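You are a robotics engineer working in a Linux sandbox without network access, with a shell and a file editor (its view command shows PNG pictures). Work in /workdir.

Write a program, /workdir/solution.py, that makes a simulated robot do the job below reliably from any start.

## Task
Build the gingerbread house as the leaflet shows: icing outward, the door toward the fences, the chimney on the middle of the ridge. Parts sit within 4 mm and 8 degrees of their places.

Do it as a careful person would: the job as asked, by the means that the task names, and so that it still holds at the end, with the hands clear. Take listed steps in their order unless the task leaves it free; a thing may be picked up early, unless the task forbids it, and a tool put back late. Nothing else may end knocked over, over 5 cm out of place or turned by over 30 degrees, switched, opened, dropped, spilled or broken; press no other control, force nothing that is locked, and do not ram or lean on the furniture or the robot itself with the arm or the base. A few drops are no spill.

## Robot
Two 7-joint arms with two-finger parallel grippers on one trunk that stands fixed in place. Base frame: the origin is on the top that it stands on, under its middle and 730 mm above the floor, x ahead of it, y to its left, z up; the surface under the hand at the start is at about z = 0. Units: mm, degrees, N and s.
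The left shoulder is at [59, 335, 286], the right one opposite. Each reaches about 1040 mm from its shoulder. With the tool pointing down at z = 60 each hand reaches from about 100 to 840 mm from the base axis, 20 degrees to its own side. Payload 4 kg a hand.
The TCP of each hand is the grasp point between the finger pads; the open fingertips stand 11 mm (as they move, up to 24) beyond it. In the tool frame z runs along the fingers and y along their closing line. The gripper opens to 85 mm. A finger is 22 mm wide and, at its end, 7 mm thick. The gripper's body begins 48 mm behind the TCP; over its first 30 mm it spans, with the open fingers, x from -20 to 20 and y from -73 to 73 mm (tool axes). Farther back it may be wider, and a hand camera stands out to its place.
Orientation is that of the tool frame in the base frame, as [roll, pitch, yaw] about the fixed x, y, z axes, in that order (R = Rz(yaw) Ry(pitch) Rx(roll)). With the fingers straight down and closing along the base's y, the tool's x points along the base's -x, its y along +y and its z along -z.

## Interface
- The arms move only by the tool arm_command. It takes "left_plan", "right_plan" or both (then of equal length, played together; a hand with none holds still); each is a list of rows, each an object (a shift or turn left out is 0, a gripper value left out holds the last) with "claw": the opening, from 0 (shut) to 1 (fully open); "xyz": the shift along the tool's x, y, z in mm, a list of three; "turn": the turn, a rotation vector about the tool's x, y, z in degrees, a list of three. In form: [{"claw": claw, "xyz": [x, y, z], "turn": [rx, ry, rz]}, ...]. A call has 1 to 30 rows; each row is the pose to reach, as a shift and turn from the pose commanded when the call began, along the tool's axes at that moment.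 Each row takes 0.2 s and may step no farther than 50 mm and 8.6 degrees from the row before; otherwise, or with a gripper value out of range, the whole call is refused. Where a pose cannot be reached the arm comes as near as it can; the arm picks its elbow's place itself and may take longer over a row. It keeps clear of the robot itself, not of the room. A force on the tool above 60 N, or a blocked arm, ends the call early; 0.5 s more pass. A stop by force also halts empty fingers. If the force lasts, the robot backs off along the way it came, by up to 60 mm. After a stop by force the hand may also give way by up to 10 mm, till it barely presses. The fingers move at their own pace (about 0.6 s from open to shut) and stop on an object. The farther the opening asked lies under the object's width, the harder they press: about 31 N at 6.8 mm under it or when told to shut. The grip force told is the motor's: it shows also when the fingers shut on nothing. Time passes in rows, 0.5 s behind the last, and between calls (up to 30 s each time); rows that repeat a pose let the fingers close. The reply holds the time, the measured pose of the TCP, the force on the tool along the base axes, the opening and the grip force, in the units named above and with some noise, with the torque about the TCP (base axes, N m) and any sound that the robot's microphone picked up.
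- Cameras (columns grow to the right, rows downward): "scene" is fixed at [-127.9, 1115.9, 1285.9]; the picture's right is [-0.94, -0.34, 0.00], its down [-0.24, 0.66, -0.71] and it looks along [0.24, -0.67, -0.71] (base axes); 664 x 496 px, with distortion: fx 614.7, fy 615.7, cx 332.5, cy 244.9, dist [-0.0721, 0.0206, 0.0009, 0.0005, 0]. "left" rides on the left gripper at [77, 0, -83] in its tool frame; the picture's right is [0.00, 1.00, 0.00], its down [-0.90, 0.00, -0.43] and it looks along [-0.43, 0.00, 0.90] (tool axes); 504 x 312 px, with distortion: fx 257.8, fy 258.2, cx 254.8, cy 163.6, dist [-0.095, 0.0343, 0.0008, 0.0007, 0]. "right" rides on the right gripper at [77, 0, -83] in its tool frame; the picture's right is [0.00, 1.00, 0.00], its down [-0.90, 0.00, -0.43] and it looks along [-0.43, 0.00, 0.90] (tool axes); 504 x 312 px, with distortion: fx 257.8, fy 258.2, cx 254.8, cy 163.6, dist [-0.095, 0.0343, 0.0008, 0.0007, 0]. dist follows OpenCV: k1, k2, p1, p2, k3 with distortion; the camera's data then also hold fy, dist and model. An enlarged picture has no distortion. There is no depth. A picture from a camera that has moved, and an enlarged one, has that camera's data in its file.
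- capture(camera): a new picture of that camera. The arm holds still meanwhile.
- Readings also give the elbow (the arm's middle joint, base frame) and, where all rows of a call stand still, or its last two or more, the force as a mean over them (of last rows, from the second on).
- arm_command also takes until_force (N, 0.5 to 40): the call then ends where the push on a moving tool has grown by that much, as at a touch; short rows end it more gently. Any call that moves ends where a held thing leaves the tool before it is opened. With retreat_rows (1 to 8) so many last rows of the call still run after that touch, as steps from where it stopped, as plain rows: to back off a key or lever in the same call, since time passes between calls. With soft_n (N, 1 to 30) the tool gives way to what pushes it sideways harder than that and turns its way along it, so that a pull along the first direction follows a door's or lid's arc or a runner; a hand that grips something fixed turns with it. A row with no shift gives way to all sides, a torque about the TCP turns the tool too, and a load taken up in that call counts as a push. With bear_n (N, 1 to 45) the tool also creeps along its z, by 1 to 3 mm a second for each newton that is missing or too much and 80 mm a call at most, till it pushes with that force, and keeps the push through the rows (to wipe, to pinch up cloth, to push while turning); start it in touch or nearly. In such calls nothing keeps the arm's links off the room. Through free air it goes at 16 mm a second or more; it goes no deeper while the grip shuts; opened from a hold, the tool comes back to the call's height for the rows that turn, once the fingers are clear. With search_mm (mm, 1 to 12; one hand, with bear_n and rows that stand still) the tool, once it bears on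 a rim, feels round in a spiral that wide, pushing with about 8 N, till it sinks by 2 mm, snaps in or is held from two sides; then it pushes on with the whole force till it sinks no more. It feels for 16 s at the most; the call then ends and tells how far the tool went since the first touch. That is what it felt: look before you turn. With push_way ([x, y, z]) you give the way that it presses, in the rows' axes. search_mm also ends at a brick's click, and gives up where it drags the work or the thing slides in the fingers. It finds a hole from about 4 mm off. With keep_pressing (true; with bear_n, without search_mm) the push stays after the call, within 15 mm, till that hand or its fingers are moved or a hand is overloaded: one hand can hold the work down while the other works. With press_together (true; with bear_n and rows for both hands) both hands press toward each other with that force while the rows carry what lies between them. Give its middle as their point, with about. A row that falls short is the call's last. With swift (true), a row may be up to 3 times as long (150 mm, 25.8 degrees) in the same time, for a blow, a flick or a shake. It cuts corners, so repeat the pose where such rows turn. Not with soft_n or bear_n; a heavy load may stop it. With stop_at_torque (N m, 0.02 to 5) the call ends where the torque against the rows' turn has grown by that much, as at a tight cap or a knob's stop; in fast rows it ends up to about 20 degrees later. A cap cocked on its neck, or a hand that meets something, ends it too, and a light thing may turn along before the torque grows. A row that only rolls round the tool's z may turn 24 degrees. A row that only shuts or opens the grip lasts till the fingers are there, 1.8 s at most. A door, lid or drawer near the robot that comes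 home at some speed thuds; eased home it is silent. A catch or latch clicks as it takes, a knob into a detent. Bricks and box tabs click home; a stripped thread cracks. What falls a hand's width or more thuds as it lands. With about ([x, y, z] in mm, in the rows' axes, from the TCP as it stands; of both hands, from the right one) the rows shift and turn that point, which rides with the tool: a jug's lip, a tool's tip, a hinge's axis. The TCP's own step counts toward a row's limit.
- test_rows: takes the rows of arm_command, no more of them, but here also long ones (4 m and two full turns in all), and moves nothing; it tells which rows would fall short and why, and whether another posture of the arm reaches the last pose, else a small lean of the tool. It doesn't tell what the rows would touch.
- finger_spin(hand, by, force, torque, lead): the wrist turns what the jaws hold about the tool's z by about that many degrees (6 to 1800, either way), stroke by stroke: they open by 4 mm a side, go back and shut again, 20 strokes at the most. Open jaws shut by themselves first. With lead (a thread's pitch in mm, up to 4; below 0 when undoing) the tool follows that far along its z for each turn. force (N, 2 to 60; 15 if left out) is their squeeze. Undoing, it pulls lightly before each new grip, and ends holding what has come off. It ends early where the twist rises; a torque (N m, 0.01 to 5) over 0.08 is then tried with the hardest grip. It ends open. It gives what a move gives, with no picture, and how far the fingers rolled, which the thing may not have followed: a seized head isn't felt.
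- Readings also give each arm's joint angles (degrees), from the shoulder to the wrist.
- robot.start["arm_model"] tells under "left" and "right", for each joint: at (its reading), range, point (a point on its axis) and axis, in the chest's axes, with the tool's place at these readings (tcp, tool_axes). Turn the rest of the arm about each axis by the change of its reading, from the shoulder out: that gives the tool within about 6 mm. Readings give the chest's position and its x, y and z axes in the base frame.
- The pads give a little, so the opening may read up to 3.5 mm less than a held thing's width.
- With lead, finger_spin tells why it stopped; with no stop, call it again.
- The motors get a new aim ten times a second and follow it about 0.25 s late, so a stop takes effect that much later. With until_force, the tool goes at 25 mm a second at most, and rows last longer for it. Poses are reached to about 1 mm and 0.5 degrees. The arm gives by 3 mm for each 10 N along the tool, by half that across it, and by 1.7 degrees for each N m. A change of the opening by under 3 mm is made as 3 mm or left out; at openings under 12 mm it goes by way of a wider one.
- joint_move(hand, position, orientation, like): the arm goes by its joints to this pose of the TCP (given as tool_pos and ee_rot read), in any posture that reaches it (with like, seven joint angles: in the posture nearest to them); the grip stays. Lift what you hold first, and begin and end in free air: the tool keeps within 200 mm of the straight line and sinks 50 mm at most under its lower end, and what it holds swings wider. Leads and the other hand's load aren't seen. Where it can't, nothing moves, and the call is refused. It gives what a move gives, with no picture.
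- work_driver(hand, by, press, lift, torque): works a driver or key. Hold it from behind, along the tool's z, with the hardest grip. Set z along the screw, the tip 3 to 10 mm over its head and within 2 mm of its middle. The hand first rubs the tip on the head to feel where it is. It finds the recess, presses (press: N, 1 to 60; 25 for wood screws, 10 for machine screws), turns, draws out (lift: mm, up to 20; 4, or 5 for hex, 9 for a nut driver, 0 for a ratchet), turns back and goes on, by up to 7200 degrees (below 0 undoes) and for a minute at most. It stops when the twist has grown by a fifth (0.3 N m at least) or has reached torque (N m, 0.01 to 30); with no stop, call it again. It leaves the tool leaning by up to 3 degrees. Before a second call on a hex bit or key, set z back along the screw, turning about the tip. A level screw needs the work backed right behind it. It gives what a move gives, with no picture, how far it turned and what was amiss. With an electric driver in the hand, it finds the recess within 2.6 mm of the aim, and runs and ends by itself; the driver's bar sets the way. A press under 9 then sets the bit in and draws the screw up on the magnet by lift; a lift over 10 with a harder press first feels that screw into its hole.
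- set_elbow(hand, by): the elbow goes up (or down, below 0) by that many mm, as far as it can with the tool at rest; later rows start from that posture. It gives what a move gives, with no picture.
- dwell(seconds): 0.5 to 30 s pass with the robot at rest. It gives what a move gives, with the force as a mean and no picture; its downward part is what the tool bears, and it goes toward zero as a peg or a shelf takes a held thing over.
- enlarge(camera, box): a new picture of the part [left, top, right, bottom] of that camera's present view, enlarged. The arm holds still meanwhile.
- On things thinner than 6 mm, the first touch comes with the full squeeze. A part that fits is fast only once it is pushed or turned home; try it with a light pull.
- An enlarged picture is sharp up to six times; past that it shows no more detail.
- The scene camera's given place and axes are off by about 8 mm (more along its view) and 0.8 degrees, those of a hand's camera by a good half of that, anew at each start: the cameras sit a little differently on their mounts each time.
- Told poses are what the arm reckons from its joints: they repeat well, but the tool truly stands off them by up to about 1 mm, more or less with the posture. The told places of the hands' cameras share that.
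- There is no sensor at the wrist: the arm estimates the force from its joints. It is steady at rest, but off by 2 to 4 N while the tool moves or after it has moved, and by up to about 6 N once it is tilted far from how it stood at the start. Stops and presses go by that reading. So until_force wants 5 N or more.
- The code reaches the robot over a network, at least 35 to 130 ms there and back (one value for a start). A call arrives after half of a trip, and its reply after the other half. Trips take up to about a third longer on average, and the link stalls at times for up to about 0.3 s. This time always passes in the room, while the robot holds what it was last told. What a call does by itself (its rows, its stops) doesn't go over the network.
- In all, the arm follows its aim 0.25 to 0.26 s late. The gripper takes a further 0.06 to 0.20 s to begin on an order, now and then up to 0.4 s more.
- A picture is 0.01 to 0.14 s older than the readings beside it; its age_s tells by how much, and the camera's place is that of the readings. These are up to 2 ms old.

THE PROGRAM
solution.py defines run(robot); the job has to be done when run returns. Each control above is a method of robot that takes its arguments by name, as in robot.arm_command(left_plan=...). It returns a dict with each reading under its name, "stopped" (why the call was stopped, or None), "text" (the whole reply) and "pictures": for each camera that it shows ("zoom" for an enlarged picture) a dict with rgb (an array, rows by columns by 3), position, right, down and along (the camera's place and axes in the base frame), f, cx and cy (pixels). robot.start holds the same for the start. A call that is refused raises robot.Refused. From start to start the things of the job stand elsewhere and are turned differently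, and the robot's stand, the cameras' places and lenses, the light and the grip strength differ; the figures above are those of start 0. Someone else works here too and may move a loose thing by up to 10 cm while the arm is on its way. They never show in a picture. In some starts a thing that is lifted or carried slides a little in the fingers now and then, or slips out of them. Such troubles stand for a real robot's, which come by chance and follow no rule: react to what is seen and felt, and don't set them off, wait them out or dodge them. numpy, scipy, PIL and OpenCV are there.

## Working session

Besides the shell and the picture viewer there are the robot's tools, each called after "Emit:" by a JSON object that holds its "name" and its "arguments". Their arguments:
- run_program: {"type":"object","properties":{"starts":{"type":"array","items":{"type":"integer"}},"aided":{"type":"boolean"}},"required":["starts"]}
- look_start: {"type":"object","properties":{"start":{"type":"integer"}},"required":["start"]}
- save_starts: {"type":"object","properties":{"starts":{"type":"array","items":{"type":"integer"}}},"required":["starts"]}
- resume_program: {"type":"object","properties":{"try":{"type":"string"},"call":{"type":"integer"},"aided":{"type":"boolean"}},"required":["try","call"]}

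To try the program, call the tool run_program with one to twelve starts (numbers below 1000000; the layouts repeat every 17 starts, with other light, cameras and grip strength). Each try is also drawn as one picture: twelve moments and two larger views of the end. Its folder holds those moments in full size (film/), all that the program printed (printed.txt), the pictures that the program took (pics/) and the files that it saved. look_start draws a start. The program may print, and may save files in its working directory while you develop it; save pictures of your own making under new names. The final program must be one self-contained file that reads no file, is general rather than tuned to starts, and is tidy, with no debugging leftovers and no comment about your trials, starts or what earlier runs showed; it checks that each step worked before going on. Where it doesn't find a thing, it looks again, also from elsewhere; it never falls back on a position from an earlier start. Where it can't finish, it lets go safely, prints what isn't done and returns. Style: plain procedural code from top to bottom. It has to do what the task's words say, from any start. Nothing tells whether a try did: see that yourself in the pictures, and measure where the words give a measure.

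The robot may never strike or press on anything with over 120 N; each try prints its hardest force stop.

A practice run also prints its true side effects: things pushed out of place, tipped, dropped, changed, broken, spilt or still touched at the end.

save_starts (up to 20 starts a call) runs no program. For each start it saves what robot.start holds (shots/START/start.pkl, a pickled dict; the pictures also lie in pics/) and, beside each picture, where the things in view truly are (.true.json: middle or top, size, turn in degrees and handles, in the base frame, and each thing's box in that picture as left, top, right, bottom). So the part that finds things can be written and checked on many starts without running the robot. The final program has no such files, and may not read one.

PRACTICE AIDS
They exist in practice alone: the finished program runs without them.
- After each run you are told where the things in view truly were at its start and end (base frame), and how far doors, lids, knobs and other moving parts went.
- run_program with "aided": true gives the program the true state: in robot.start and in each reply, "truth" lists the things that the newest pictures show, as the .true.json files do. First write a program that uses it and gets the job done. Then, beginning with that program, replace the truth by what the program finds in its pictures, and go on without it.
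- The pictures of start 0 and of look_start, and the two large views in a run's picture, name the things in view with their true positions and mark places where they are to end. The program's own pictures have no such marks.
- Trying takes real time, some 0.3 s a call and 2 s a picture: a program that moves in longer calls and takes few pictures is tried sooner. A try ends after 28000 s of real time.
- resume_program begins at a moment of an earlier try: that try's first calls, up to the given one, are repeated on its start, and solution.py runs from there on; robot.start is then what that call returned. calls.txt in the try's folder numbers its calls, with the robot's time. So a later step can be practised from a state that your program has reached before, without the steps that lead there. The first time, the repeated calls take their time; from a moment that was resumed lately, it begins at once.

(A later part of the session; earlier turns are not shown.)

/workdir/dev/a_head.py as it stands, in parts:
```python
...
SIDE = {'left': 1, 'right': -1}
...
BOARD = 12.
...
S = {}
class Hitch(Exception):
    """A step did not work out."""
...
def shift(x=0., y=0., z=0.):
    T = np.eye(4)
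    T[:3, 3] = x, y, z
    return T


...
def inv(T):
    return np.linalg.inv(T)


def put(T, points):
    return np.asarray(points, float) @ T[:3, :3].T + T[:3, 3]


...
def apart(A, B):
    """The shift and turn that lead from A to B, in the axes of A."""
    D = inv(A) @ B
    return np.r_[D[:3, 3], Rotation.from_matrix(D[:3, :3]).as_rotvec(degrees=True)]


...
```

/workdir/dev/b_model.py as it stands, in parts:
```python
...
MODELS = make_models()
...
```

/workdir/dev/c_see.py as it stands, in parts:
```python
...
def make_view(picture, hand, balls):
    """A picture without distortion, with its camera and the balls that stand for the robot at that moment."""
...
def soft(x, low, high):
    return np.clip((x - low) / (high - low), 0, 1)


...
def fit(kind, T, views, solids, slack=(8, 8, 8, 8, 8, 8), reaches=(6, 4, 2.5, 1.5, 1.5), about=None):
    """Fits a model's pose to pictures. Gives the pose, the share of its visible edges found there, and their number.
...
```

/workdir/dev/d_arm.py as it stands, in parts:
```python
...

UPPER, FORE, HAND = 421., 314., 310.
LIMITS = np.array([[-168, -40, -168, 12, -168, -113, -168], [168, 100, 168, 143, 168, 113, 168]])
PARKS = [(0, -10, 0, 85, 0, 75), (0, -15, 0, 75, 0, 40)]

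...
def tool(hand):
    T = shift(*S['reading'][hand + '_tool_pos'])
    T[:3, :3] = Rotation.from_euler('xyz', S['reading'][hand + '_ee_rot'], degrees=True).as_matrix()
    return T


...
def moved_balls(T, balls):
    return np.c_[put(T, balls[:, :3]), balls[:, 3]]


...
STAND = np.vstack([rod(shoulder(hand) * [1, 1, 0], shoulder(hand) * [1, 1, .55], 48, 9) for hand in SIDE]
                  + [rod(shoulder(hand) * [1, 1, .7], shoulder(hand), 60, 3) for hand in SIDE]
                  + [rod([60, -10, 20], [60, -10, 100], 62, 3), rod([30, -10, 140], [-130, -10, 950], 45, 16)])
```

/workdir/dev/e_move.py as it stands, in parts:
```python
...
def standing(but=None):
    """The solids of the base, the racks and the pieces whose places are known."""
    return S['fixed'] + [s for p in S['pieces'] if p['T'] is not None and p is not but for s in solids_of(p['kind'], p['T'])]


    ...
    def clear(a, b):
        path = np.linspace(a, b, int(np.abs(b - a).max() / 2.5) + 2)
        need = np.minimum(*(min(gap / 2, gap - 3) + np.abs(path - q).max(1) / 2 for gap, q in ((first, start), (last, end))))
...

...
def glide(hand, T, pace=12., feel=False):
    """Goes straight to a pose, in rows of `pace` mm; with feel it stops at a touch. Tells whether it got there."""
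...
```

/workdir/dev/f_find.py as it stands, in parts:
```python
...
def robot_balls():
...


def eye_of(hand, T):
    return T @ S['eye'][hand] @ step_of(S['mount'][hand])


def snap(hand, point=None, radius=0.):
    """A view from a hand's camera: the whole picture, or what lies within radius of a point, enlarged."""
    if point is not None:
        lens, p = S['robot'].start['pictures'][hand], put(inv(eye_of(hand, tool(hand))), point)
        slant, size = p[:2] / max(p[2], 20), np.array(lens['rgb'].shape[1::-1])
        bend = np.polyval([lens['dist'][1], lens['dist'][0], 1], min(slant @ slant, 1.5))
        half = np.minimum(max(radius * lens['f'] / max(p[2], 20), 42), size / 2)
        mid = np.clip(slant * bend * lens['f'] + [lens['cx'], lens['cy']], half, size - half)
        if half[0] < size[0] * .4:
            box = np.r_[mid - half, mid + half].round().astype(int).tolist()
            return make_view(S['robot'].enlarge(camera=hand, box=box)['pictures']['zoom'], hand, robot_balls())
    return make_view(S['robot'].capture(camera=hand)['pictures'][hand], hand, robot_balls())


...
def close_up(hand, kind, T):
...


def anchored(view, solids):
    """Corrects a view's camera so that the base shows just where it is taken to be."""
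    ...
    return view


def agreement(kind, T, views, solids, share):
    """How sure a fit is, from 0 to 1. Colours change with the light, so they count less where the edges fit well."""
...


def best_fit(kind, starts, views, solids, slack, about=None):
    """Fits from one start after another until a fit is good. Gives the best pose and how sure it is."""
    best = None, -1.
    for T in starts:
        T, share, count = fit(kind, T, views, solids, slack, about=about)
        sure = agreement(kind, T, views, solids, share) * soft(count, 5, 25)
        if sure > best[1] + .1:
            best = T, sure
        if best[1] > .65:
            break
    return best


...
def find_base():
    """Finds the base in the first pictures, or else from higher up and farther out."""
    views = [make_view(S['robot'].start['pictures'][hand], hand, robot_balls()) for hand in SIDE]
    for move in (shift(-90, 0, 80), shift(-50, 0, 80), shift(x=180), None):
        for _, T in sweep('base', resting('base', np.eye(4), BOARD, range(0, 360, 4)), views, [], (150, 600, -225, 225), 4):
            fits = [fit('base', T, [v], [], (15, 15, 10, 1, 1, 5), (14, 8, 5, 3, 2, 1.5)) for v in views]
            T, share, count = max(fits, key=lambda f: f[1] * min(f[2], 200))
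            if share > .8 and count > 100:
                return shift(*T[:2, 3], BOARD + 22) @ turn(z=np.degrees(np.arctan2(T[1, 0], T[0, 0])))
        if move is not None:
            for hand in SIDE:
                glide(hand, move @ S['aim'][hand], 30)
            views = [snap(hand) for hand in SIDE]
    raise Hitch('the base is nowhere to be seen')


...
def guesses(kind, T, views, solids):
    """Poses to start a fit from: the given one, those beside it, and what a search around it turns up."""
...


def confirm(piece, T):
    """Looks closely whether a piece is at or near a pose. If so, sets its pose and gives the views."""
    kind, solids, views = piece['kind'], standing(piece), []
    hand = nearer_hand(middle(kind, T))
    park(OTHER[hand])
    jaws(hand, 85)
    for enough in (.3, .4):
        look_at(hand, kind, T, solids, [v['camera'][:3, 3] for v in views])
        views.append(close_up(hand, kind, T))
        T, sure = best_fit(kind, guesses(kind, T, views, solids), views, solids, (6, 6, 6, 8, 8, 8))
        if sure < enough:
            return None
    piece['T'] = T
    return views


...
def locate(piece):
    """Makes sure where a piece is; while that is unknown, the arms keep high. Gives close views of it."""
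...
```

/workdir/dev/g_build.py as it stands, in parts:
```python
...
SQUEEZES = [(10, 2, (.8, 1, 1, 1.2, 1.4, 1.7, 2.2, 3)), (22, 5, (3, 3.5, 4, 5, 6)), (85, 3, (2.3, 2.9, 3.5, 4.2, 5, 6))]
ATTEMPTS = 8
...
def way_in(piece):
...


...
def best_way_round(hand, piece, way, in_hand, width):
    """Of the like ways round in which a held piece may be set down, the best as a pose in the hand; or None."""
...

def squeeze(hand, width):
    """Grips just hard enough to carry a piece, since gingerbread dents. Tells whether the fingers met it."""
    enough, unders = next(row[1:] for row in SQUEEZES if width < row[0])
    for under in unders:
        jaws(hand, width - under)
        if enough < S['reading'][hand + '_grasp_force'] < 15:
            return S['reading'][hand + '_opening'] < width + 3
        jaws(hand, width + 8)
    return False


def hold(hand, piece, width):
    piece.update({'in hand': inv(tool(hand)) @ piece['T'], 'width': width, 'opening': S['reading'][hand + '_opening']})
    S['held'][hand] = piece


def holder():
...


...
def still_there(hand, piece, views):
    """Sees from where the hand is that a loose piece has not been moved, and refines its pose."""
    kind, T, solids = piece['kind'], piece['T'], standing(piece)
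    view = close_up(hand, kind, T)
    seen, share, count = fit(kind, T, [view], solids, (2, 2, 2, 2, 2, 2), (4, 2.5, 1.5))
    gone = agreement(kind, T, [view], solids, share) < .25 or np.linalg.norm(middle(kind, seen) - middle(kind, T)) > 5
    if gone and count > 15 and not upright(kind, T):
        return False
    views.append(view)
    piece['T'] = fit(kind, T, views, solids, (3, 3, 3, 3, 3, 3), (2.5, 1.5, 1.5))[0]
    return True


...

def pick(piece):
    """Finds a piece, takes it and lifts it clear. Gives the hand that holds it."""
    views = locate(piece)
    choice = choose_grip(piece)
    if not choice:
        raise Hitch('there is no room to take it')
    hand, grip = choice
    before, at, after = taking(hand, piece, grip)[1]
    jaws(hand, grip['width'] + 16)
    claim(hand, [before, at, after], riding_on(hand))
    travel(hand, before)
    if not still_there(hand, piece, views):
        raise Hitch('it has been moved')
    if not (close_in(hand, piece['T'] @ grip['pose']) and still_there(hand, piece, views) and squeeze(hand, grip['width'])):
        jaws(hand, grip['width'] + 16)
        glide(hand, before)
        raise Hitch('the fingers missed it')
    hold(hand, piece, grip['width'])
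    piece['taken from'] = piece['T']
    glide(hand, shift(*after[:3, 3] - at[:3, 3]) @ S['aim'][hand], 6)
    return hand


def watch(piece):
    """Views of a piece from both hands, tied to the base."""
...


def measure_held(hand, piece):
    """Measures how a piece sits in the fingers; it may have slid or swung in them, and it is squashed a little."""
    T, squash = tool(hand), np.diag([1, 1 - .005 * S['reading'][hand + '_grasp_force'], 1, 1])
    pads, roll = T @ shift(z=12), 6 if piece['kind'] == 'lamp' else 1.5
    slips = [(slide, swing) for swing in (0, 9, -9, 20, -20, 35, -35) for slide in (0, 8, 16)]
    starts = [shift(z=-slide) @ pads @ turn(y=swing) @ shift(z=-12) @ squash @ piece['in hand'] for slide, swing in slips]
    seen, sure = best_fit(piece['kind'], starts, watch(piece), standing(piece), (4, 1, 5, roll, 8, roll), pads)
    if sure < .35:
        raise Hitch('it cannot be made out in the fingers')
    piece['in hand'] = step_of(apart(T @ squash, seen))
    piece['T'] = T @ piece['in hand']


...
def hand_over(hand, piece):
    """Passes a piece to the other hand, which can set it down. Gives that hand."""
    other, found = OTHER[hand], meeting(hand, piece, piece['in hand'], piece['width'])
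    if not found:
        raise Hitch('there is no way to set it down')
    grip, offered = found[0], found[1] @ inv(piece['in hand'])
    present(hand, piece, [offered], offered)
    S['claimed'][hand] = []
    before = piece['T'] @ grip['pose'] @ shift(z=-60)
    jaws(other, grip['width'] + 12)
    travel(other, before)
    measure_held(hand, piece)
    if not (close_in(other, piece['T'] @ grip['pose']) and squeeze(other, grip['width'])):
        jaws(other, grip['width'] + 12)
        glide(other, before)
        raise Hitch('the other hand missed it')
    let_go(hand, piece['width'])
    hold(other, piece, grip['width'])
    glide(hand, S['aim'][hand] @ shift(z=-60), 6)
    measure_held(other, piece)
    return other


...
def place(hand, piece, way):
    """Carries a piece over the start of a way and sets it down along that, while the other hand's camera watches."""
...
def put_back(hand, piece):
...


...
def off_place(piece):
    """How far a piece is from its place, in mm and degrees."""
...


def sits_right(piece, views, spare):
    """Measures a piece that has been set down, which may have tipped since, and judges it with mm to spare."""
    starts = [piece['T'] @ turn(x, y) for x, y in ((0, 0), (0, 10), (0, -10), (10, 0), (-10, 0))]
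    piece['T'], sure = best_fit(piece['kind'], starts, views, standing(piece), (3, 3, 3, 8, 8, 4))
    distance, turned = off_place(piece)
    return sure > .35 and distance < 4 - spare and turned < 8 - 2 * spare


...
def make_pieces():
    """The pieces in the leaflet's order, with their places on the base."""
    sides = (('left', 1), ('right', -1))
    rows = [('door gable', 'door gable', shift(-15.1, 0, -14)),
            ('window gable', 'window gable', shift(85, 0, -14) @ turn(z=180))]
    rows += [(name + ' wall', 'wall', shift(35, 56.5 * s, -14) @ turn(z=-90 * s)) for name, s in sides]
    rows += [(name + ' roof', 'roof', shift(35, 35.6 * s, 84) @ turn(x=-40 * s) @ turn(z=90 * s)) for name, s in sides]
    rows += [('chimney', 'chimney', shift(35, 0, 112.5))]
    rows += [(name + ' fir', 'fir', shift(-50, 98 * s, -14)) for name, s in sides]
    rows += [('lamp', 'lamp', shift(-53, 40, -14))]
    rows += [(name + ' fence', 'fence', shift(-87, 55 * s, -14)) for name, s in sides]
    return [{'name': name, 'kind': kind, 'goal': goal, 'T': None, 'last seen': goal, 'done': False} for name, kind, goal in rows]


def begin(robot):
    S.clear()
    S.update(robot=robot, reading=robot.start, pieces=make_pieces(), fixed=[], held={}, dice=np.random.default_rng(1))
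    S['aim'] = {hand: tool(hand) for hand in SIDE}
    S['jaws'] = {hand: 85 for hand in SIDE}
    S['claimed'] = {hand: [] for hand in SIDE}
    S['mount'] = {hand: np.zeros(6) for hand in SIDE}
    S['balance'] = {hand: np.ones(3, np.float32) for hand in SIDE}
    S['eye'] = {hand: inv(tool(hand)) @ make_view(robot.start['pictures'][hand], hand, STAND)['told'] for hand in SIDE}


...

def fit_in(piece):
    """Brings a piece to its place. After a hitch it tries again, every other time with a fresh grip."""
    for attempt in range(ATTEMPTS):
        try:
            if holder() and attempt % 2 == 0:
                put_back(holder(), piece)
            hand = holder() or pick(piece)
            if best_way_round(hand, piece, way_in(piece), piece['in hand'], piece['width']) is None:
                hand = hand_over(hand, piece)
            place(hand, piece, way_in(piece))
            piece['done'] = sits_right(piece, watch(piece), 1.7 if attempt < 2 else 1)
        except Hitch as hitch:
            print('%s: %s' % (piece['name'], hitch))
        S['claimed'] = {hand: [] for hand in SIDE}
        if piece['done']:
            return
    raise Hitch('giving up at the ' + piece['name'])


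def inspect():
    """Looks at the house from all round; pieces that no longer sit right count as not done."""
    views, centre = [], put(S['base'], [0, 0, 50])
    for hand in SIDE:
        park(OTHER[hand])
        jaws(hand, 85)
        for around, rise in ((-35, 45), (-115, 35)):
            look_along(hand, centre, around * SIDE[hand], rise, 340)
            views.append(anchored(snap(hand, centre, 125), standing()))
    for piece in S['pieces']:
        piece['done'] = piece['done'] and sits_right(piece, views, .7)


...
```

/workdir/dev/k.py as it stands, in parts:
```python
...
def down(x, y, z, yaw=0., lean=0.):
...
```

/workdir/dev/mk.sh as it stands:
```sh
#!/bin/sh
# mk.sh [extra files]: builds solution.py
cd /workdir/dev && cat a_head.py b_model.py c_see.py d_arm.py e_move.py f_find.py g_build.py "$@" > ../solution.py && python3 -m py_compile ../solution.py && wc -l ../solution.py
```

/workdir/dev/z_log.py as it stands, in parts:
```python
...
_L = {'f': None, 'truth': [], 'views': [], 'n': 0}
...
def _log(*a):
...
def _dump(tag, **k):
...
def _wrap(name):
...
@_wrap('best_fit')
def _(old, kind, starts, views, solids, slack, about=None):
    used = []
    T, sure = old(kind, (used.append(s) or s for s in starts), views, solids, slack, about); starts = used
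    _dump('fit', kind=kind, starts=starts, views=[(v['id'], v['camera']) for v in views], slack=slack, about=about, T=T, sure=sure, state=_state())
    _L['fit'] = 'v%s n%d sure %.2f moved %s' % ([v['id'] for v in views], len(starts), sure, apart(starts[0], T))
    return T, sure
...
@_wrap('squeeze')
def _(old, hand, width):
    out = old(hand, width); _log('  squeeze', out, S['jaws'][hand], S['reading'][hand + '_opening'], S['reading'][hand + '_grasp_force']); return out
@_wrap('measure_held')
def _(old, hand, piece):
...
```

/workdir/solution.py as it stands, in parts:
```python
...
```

```bash
cd /workdir/dev; python3 - <<'E'
import re
s=open('f_find.py').read()
s=s.replace('''def eye_of(hand, T):''','''def view_of(hand, picture):
    """A view from a hand's camera, whose told places lie steadily beside those that follow from the tool's."""
    S['strays'][hand].append(picture['position'] - put(tool(hand), CAMERA))
    return make_view({**picture, 'position': picture['position'] - np.mean(S['strays'][hand], 0)}, hand, robot_balls())


def eye_of(hand, T):''')
s=s.replace("make_view(S['robot'].enlarge(camera=hand, box=box)['pictures']['zoom'], hand, robot_balls())","view_of(hand, S['robot'].enlarge(camera=hand, box=box)['pictures']['zoom'])")
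s=s.replace("make_view(S['robot'].capture(camera=hand)['pictures'][hand], hand, robot_balls())","view_of(hand, S['robot'].capture(camera=hand)['pictures'][hand])")
s=s.replace("[make_view(S['robot'].start['pictures'][hand], hand, robot_balls()) for hand in SIDE]","[view_of(hand, S['robot'].start['pictures'][hand]) for hand in SIDE]")
s=s.replace('''def best_fit(kind, starts, views, solids, slack, about=None):
    """Fits from one start after another until a fit is good. Gives the best pose and how sure it is."""
    best = None, -1.
    for T in starts:
        T, share, count = fit(kind, T, views, solids, slack, about=about)
        sure = agreement(kind, T, views, solids, share) * soft(count, 5, 25)
        if sure > best[1] + .1:
            best = T, sure
''','''def sunk(kind, T):
    """How far a pose would take a piece into the table or under the floor of the base's slots."""
    skin = moved_balls(T, MODELS[kind]['skin'])
    over_base = (np.abs(put(inv(S['base']), skin[:, :3])[:, :2]) < [100, 122]).all(1)
    return (over_base * (BOARD + 8) + skin[:, 3] - skin[:, 2]).max()


def best_fit(piece, starts, views, slack, about=None):
    """Fits a piece from one start after another until a fit is good. Gives the best pose and how sure it is."""
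    kind, solids, best = piece['kind'], standing(piece), (None, -1.)
    for T in starts:
        T, share, count = fit(kind, T @ piece['dent'], views, solids, slack, about=about)
        sure = agreement(kind, T, views, solids, share) * soft(count, 5, 25) * soft(sunk(kind, T), 6, 2.5)
        if sure > best[1] + .1:
            best = T @ inv(piece['dent']), sure
''')
s=s.replace("best_fit(kind, guesses(kind, T, views, solids), views, solids, (6, 6, 6, 8, 8, 8))","best_fit(piece, guesses(kind, T, views, solids), views, (6, 6, 6, 8, 8, 8))")
open('f_find.py','w').write(s)

s=open('d_arm.py').read()
s=s.replace("UPPER, FORE, HAND = 421., 314., 310.\n","UPPER, FORE, HAND = 421., 314., 310.\nCAMERA = (77, 0, -83)\n")
open('d_arm.py','w').write(s)

s=open('g_build.py').read()
s=s.replace('''def squeeze(hand, width):
    """Grips just hard enough to carry a piece, since gingerbread dents. Tells whether the fingers met it."""
    enough, unders = next(row[1:] for row in SQUEEZES if width < row[0])
    for under in unders:
''','''def squeeze(hand, piece, grip):
    """Grips a piece evenly and just hard enough to carry it, since gingerbread dents. Tells whether the fingers met it."""
    width = grip['width']
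    enough, unders = next(row[1:] for row in SQUEEZES if width < row[0])
    for _ in range(3):
        aside = apart(tool(hand), piece['T'] @ grip['pose'])[1]
        if abs(aside) > .4:
            glide(hand, S['aim'][hand] @ shift(y=aside))
    for under in unders:
''')
s=s.replace('''    piece.update({'in hand': inv(tool(hand)) @ piece['T'], 'width': width, 'opening': S['reading'][hand + '_opening']})
    S['held'][hand] = piece
''','''    """Notes how a piece sits in the fingers, and whether their opening shows that it has been pressed thinner."""
    in_hand, opening = inv(tool(hand)) @ piece['T'], S['reading'][hand + '_opening']
    piece.update({'in hand': in_hand, 'width': width, 'opening': opening})
    thickness = (opening + .3) / width + .02
    if .6 < thickness < .96 and piece['kind'] != 'lamp':
        piece['dent'] = inv(in_hand) @ np.diag([1, thickness, 1, 1]) @ in_hand
    S['held'][hand] = piece
''')
s=s.replace('''    kind, T, solids = piece['kind'], piece['T'], standing(piece)
    view = close_up(hand, kind, T)''','''    kind, T, solids = piece['kind'], piece['T'] @ piece['dent'], standing(piece)
    view = close_up(hand, kind, T)''')
s=s.replace("(2.5, 1.5, 1.5))[0]\n    return True","(2.5, 1.5, 1.5))[0] @ inv(piece['dent'])\n    return True")
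s=s.replace('''def pick(piece):
    """Finds a piece, takes it and lifts it clear. Gives the hand that holds it."""
    views = locate(piece)
''','''def pick(piece, views):
    """Takes a piece that some views show and lifts it clear."""
''')
s=s.replace("and squeeze(hand, grip['width'])):","and squeeze(hand, piece, grip)):")
s=s.replace("and squeeze(other, grip['width'])):","and squeeze(other, piece, grip)):")
s=s.replace('''@ S['aim'][hand], 6)
    return hand
''','''@ S['aim'][hand], 6)
''')
s=s.replace("best_fit(piece['kind'], starts, watch(piece), standing(piece), (4, 1, 5, roll, 8, roll), pads)","best_fit(piece, starts, watch(piece), (4, 1, 5, roll, 8, roll), pads)")
s=s.replace('''which can set it down. Gives that hand."""''','''which can set it down."""''')
s=s.replace('''    measure_held(other, piece)
    return other
''','''    measure_held(other, piece)
''')
s=s.replace("best_fit(piece['kind'], starts, views, standing(piece), (3, 3, 3, 8, 8, 4))","best_fit(piece, starts, views, (3, 3, 3, 8, 8, 4))")
s=s.replace('''    return [{'name': name, 'kind': kind, 'goal': goal, 'T': None, 'last seen': goal, 'done': False} for name, kind, goal in rows]
''','''    return [{'name': name, 'kind': kind, 'goal': goal, 'T': None, 'last seen': goal, 'dent': np.eye(4), 'done': False}
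            for name, kind, goal in rows]
''')
s=s.replace('''    S['eye'] = {hand: inv(tool(hand)) @ make_view(robot.start['pictures'][hand], hand, STAND)['told'] for hand in SIDE}
''','''    S['strays'] = {hand: [] for hand in SIDE}
    S['eye'] = {hand: inv(tool(hand)) @ view_of(hand, robot.start['pictures'][hand])['told'] for hand in SIDE}
''')
a=s.index('def fit_in(piece):'); b=s.index('def inspect():')
s=s[:a]+'''def near_place(piece):
    return piece['T'] is not None and not holder() and off_place(piece)[0] < 10


def try_piece(piece, spare):
    """Brings a piece to its place from wherever it is, unless a closer look shows it there. Tells whether it sits right."""
    if not holder():
        views = locate(piece)
        if near_place(piece) and sits_right(piece, [anchored(view, standing()) for view in views], spare):
            return True
        pick(piece, views)
    if best_way_round(holder(), piece, way_in(piece), piece['in hand'], piece['width']) is None:
        hand_over(holder(), piece)
    place(holder(), piece, way_in(piece))
    return sits_right(piece, watch(piece), spare)


def fit_in(piece):
    """Tries a piece until it sits right, every other time with a fresh grip."""
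    for attempt in range(ATTEMPTS):
        try:
            if holder() and attempt % 2 == 0:
                put_back(holder(), piece)
            piece['done'] = try_piece(piece, 1.7 if attempt < 2 else 1)
        except Hitch as hitch:
            print('%s: %s' % (piece['name'], hitch))
        S['claimed'] = {hand: [] for hand in SIDE}
        if piece['done']:
            return
    if not near_place(piece):
        raise Hitch('giving up at the ' + piece['name'])


'''+s[b:]
open('g_build.py','w').write(s)

s=open('z_log.py').read()
s=s.replace('''def _(old, kind, starts, views, solids, slack, about=None):
    used = []
    T, sure = old(kind, (used.append(s) or s for s in starts), views, solids, slack, about); starts = used
    _dump('fit', kind=kind,''','''def _(old, piece, starts, views, slack, about=None):
    used = []; kind = piece['kind']
    T, sure = old(piece, (used.append(s) or s for s in starts), views, slack, about); starts = used
    _dump('fit', name=piece['name'], kind=kind,''')
s=s.replace('''def _(old, hand, width):
    out = old(hand, width); _log('  squeeze', out, S['jaws'][hand], S['reading'][hand + '_opening'], S['reading'][hand + '_grasp_force']); return out
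''','''def _(old, hand, piece, grip):
    _L['sq'] = []; a = apart(tool(hand), piece['T'] @ grip['pose'])[1]; out = old(hand, piece, grip)
    _log('  squeeze', out, grip['width'], 'aside %.1f>%.1f' % (a, apart(tool(hand), piece['T'] @ grip['pose'])[1]), *_L['sq'][::2]); return out
@_wrap('jaws')
def _(old, hand, opening):
    old(hand, opening); _L.setdefault('sq', []).append('%.1f:%.1f/%.1f' % (opening, S['reading'][hand + '_opening'], S['reading'][hand + '_grasp_force']))
''')
open('z_log.py','w').write(s)
E
./mk.sh z_log.py; grep -n "make_view\|best_fit" ../solution.py | cut -c1-150; cat mock.py | head -90
```

```text
1843 ../solution.py
280:def make_view(picture, hand, balls):
950:    return make_view({**picture, 'position': picture['position'] - np.mean(S['strays'][hand], 0)}, hand, robot_balls())
1041:def best_fit(piece, starts, views, slack, about=None):
1173:        T, sure = best_fit(piece, guesses(kind, T, views, solids), views, (6, 6, 6, 8, 8, 8))
1479:    seen, sure = best_fit(piece, starts, watch(piece), (4, 1, 5, roll, 8, roll), pads)
1609:    piece['T'], sure = best_fit(piece, starts, views, (3, 3, 3, 8, 8, 4))
1771:@_wrap('make_view')
1776:@_wrap('best_fit')
# kinematic dry run of the planner on the saved layouts (no pictures)
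exec(open('/workdir/dev/t.py').read())
import json, glob
class Mock:
    class Refused(Exception): pass
    def __init__(m,s):
        m.start=pickle.load(open(f'/workdir/shots/{s}/start.pkl','rb')); m.r=dict(m.start); m.t=0; m.n=0
    def set(m,hand,T,q):
        m.r=dict(m.r); m.r[hand+'_tool_pos']=list(T[:3,3]); m.r[hand+'_ee_rot']=list(Rotation.from_matrix(T[:3,:3]).as_euler('xyz',degrees=True))
        m.r[hand+'_joint angles']=list(q); m.r[hand+'_elbow']=list(pose_of(hand,q)[1]); m.r['stopped']=None; m.n+=1
        return m.r
    def joint_move(m,hand,position,orientation,like):
        m.t+=.7+np.abs(np.array(like)-m.r[hand+'_joint angles']).max()/19.5
        return m.set(hand,pose_of(hand,like)[0],like)
    def arm_command(m,until_force=None,**k):
        (name,rows),=k.items(); hand=name[:-5]; m.t+=.5+.2*len(rows)
        if 'claw' in rows[0]:
            m.r=dict(m.r); w=rows[0]['claw']*85; c=getattr(m,'width',None)
            m.r[hand+'_opening']=max(w,c-.1) if c and hand==m.hand else w; m.r[hand+'_grasp_force']=20; return m.r
        T=tool(hand)@shift(*rows[-1]['xyz'])@turn(*rows[-1]['turn']); q=joints_for(hand,T)
        assert q is not None
        return m.set(hand,T,q)
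def truth_of(s):
    out={}
    for f in glob.glob(f'/workdir/shots/{s}/pics/*.true.json'):
        for t in json.load(open(f))['things']:
            if t['name'] in KIND: out[(KIND[t['name']],tuple(t['centre']))]=t
    return out
def layout(s):
    tr=truth_of(s); c=[c for k,c in tr if k=='base'][0]; B=shift(c[0],c[1],34); S['base']=B; S['bases']={h:B for h in SIDE}; S['fixed']=solids_of('base',B); S['unseen']=False
    rel={'door gable':(140,270),'window gable':(140,-270),'left wall':(80,260),'right wall':(80,-260),'left fir':(25,320),'right fir':(25,-320),'left fence':(25,210),'right fence':(25,-210),'lamp':(-65,-355)}
    for p in S['pieces']:
        k=p['kind']
        if p['name'] in rel: p['T']=B@shift(*rel[p['name']],-22); S['fixed']+=rack_under(k,p['T'])
        else:
            ts=sorted([t for (kk,c),t in tr.items() if kk==k],key=lambda t:-t['centre'][1])
            if not ts or len(ts)<2 and k=='roof': print('missing',k); ts=ts+[dict(centre=[220,-280 if k=='roof' else 346,25],yaw=0,tilt=0)]
            t=ts[p['name']=='right roof']
            R=turn(z=t['yaw']+(90 if k=='chimney' else 0))
            if k=='chimney' and t['tilt']>60: R=R@turn(x=90)
            p['T']=shift(*t['centre'])@R@shift(*-MODELS[k]['mid'])
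def close_up(hand,kind,T): return {'camera':eye_of(hand,tool(hand))}
def snap(hand,*a): return None
def best_fit(kind,starts,*a,**k): return next(iter(starts)),1.
def still_there(*a): return True
def anchored(v,s): return v
_sq=squeeze
def squeeze(hand,width):
    S['robot'].width,S['robot'].hand=width,hand; return _sq(hand,width)
_lg=let_go
def let_go(hand,width):
    S['robot'].width=None if S['robot'].hand==hand else S['robot'].width; _lg(hand,width)
_cg=choose_grip
def choose_grip(piece):
    r=_cg(piece)
    if r:
        hand,g=r; Z=(piece['T']@g['pose']); S['line']+=' %s %s w%d lean%.0f yaw%.0f room%.0f'%(piece['name'],hand[0],g['width'],angle(g['pose'][:3,2],-UP),np.degrees(np.arctan2(Z[1,0],Z[0,0])),taking(hand,piece,g)[0])
    return r
_pl=place
def place(hand,piece,way):
    _pl(hand,piece,way); S['line']+='/%.0f;'%setting(hand,piece,way,piece['in hand'],piece['width'])[0]
_ho=hand_over
def hand_over(hand,piece):
    g,T=meeting(hand,piece,piece['in hand'],piece['width']); S['line']+=' HANDOVER at %s w%d lean%.0f'%(middle(piece['kind'],T).round(),g['width'],angle(g['pose'][:3,2],-UP)); return _ho(hand,piece)
_tv=travel
def travel(hand,T):
    try: _tv(hand,T)
    except Hitch:
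        why_route(hand,T); raise SystemExit
if __name__=='__main__':
  for s in map(int,sys.argv[1:]):
    r=Mock(s); begin(r); layout(s); t0=time.time(); S['line']=''
    S['unseen']=True
    for hand in ('right','left'):
        park(OTHER[hand])
        for around,rise in ((0, 55), (60, 84), (100, 55), (180, 70), (260, 70)):
            look_along(hand,S['base'][:3,3],around*SIDE[hand],rise,300,[90])
        survey(hand)
    S['unseen']=False
    t1=r.t
    for p in S['pieces']: fit_in(p)
    inspect()
    print('==',s,'sim %.0f+%.0f s, %d moves, cpu %.0f s'%(t1,r.t-t1,r.n,time.time()-t0),[p['name'] for p in S['pieces'] if not p['done']]); print(S['line'])
```

```bash
cd /workdir && ls dev runs | head -80 && wc -l dev/*.py solution.py && cat dev/mk.sh
```

```text
dev:
a_head.py
b2.py
b3.py
b4.py
b5.py
b6.py
b7.py
b_model.py
base.py
bench.py
c1.py
c2.py
c3.py
c4.py
c_see.py
cen.py
cen2.py
cen3.py
cen4.py
d_arm.py
e1.py
e2.py
e3.py
e4.py
e5.py
e6.py
e7.py
e_move.py
f1.py
f_find.py
g_build.py
g_build_v1.txt
k.py
mk.sh
mo.py
mock.py
mont.py
rect.py
rep.py
seg.py
show.py
sq.py
t.py
thick.py
tr.py
v1.py
v2.py
vis.py
x0.py
x1.py
x2.py
x3.py
z_drop.py
z_log.py
z_sq.py

runs:
002_start1
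003_start0
004_start0
005_start0
006_start1
006_start3
006_start4
006_start6
006_start7
006_start8
007_start3
008_start0
008_start1
008_start10
008_start11
008_start12
008_start16
008_start2
008_start5
009_start11
010_start11
011_start11
    74 dev/a_head.py
     9 dev/b2.py
    13 dev/b3.py
    17 dev/b4.py
    14 dev/b5.py
    12 dev/b6.py
    10 dev/b7.py
   202 dev/b_model.py
    57 dev/base.py
    29 dev/bench.py
    22 dev/c1.py
    50 dev/c2.py
    11 dev/c3.py
    28 dev/c4.py
   341 dev/c_see.py
    18 dev/cen.py
    18 dev/cen2.py
    12 dev/cen3.py
    27 dev/cen4.py
    96 dev/d_arm.py
    14 dev/e1.py
    36 dev/e2.py
    35 dev/e3.py
   119 dev/e4.py
    64 dev/e5.py
    61 dev/e6.py
    27 dev/e7.py
   225 dev/e_move.py
    18 dev/f1.py
   283 dev/f_find.py
   505 dev/g_build.py
    49 dev/k.py
    85 dev/mo.py
    83 dev/mock.py
    15 dev/mont.py
    24 dev/rect.py
    13 dev/rep.py
    26 dev/seg.py
     2 dev/show.py
    25 dev/sq.py
   101 dev/t.py
    21 dev/thick.py
    15 dev/tr.py
    10 dev/v1.py
    15 dev/v2.py
    31 dev/vis.py
     8 dev/x0.py
    21 dev/x1.py
    16 dev/x2.py
    27 dev/x3.py
    28 dev/z_drop.py
   117 dev/z_log.py
    27 dev/z_sq.py
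  1843 solution.py
  5049 total
#!/bin/sh
# mk.sh [extra files]: builds solution.py
cd /workdir/dev && cat a_head.py b_model.py c_see.py d_arm.py e_move.py f_find.py g_build.py "$@" > ../solution.py && python3 -m py_compile ../solution.py && wc -l ../solution.py
```

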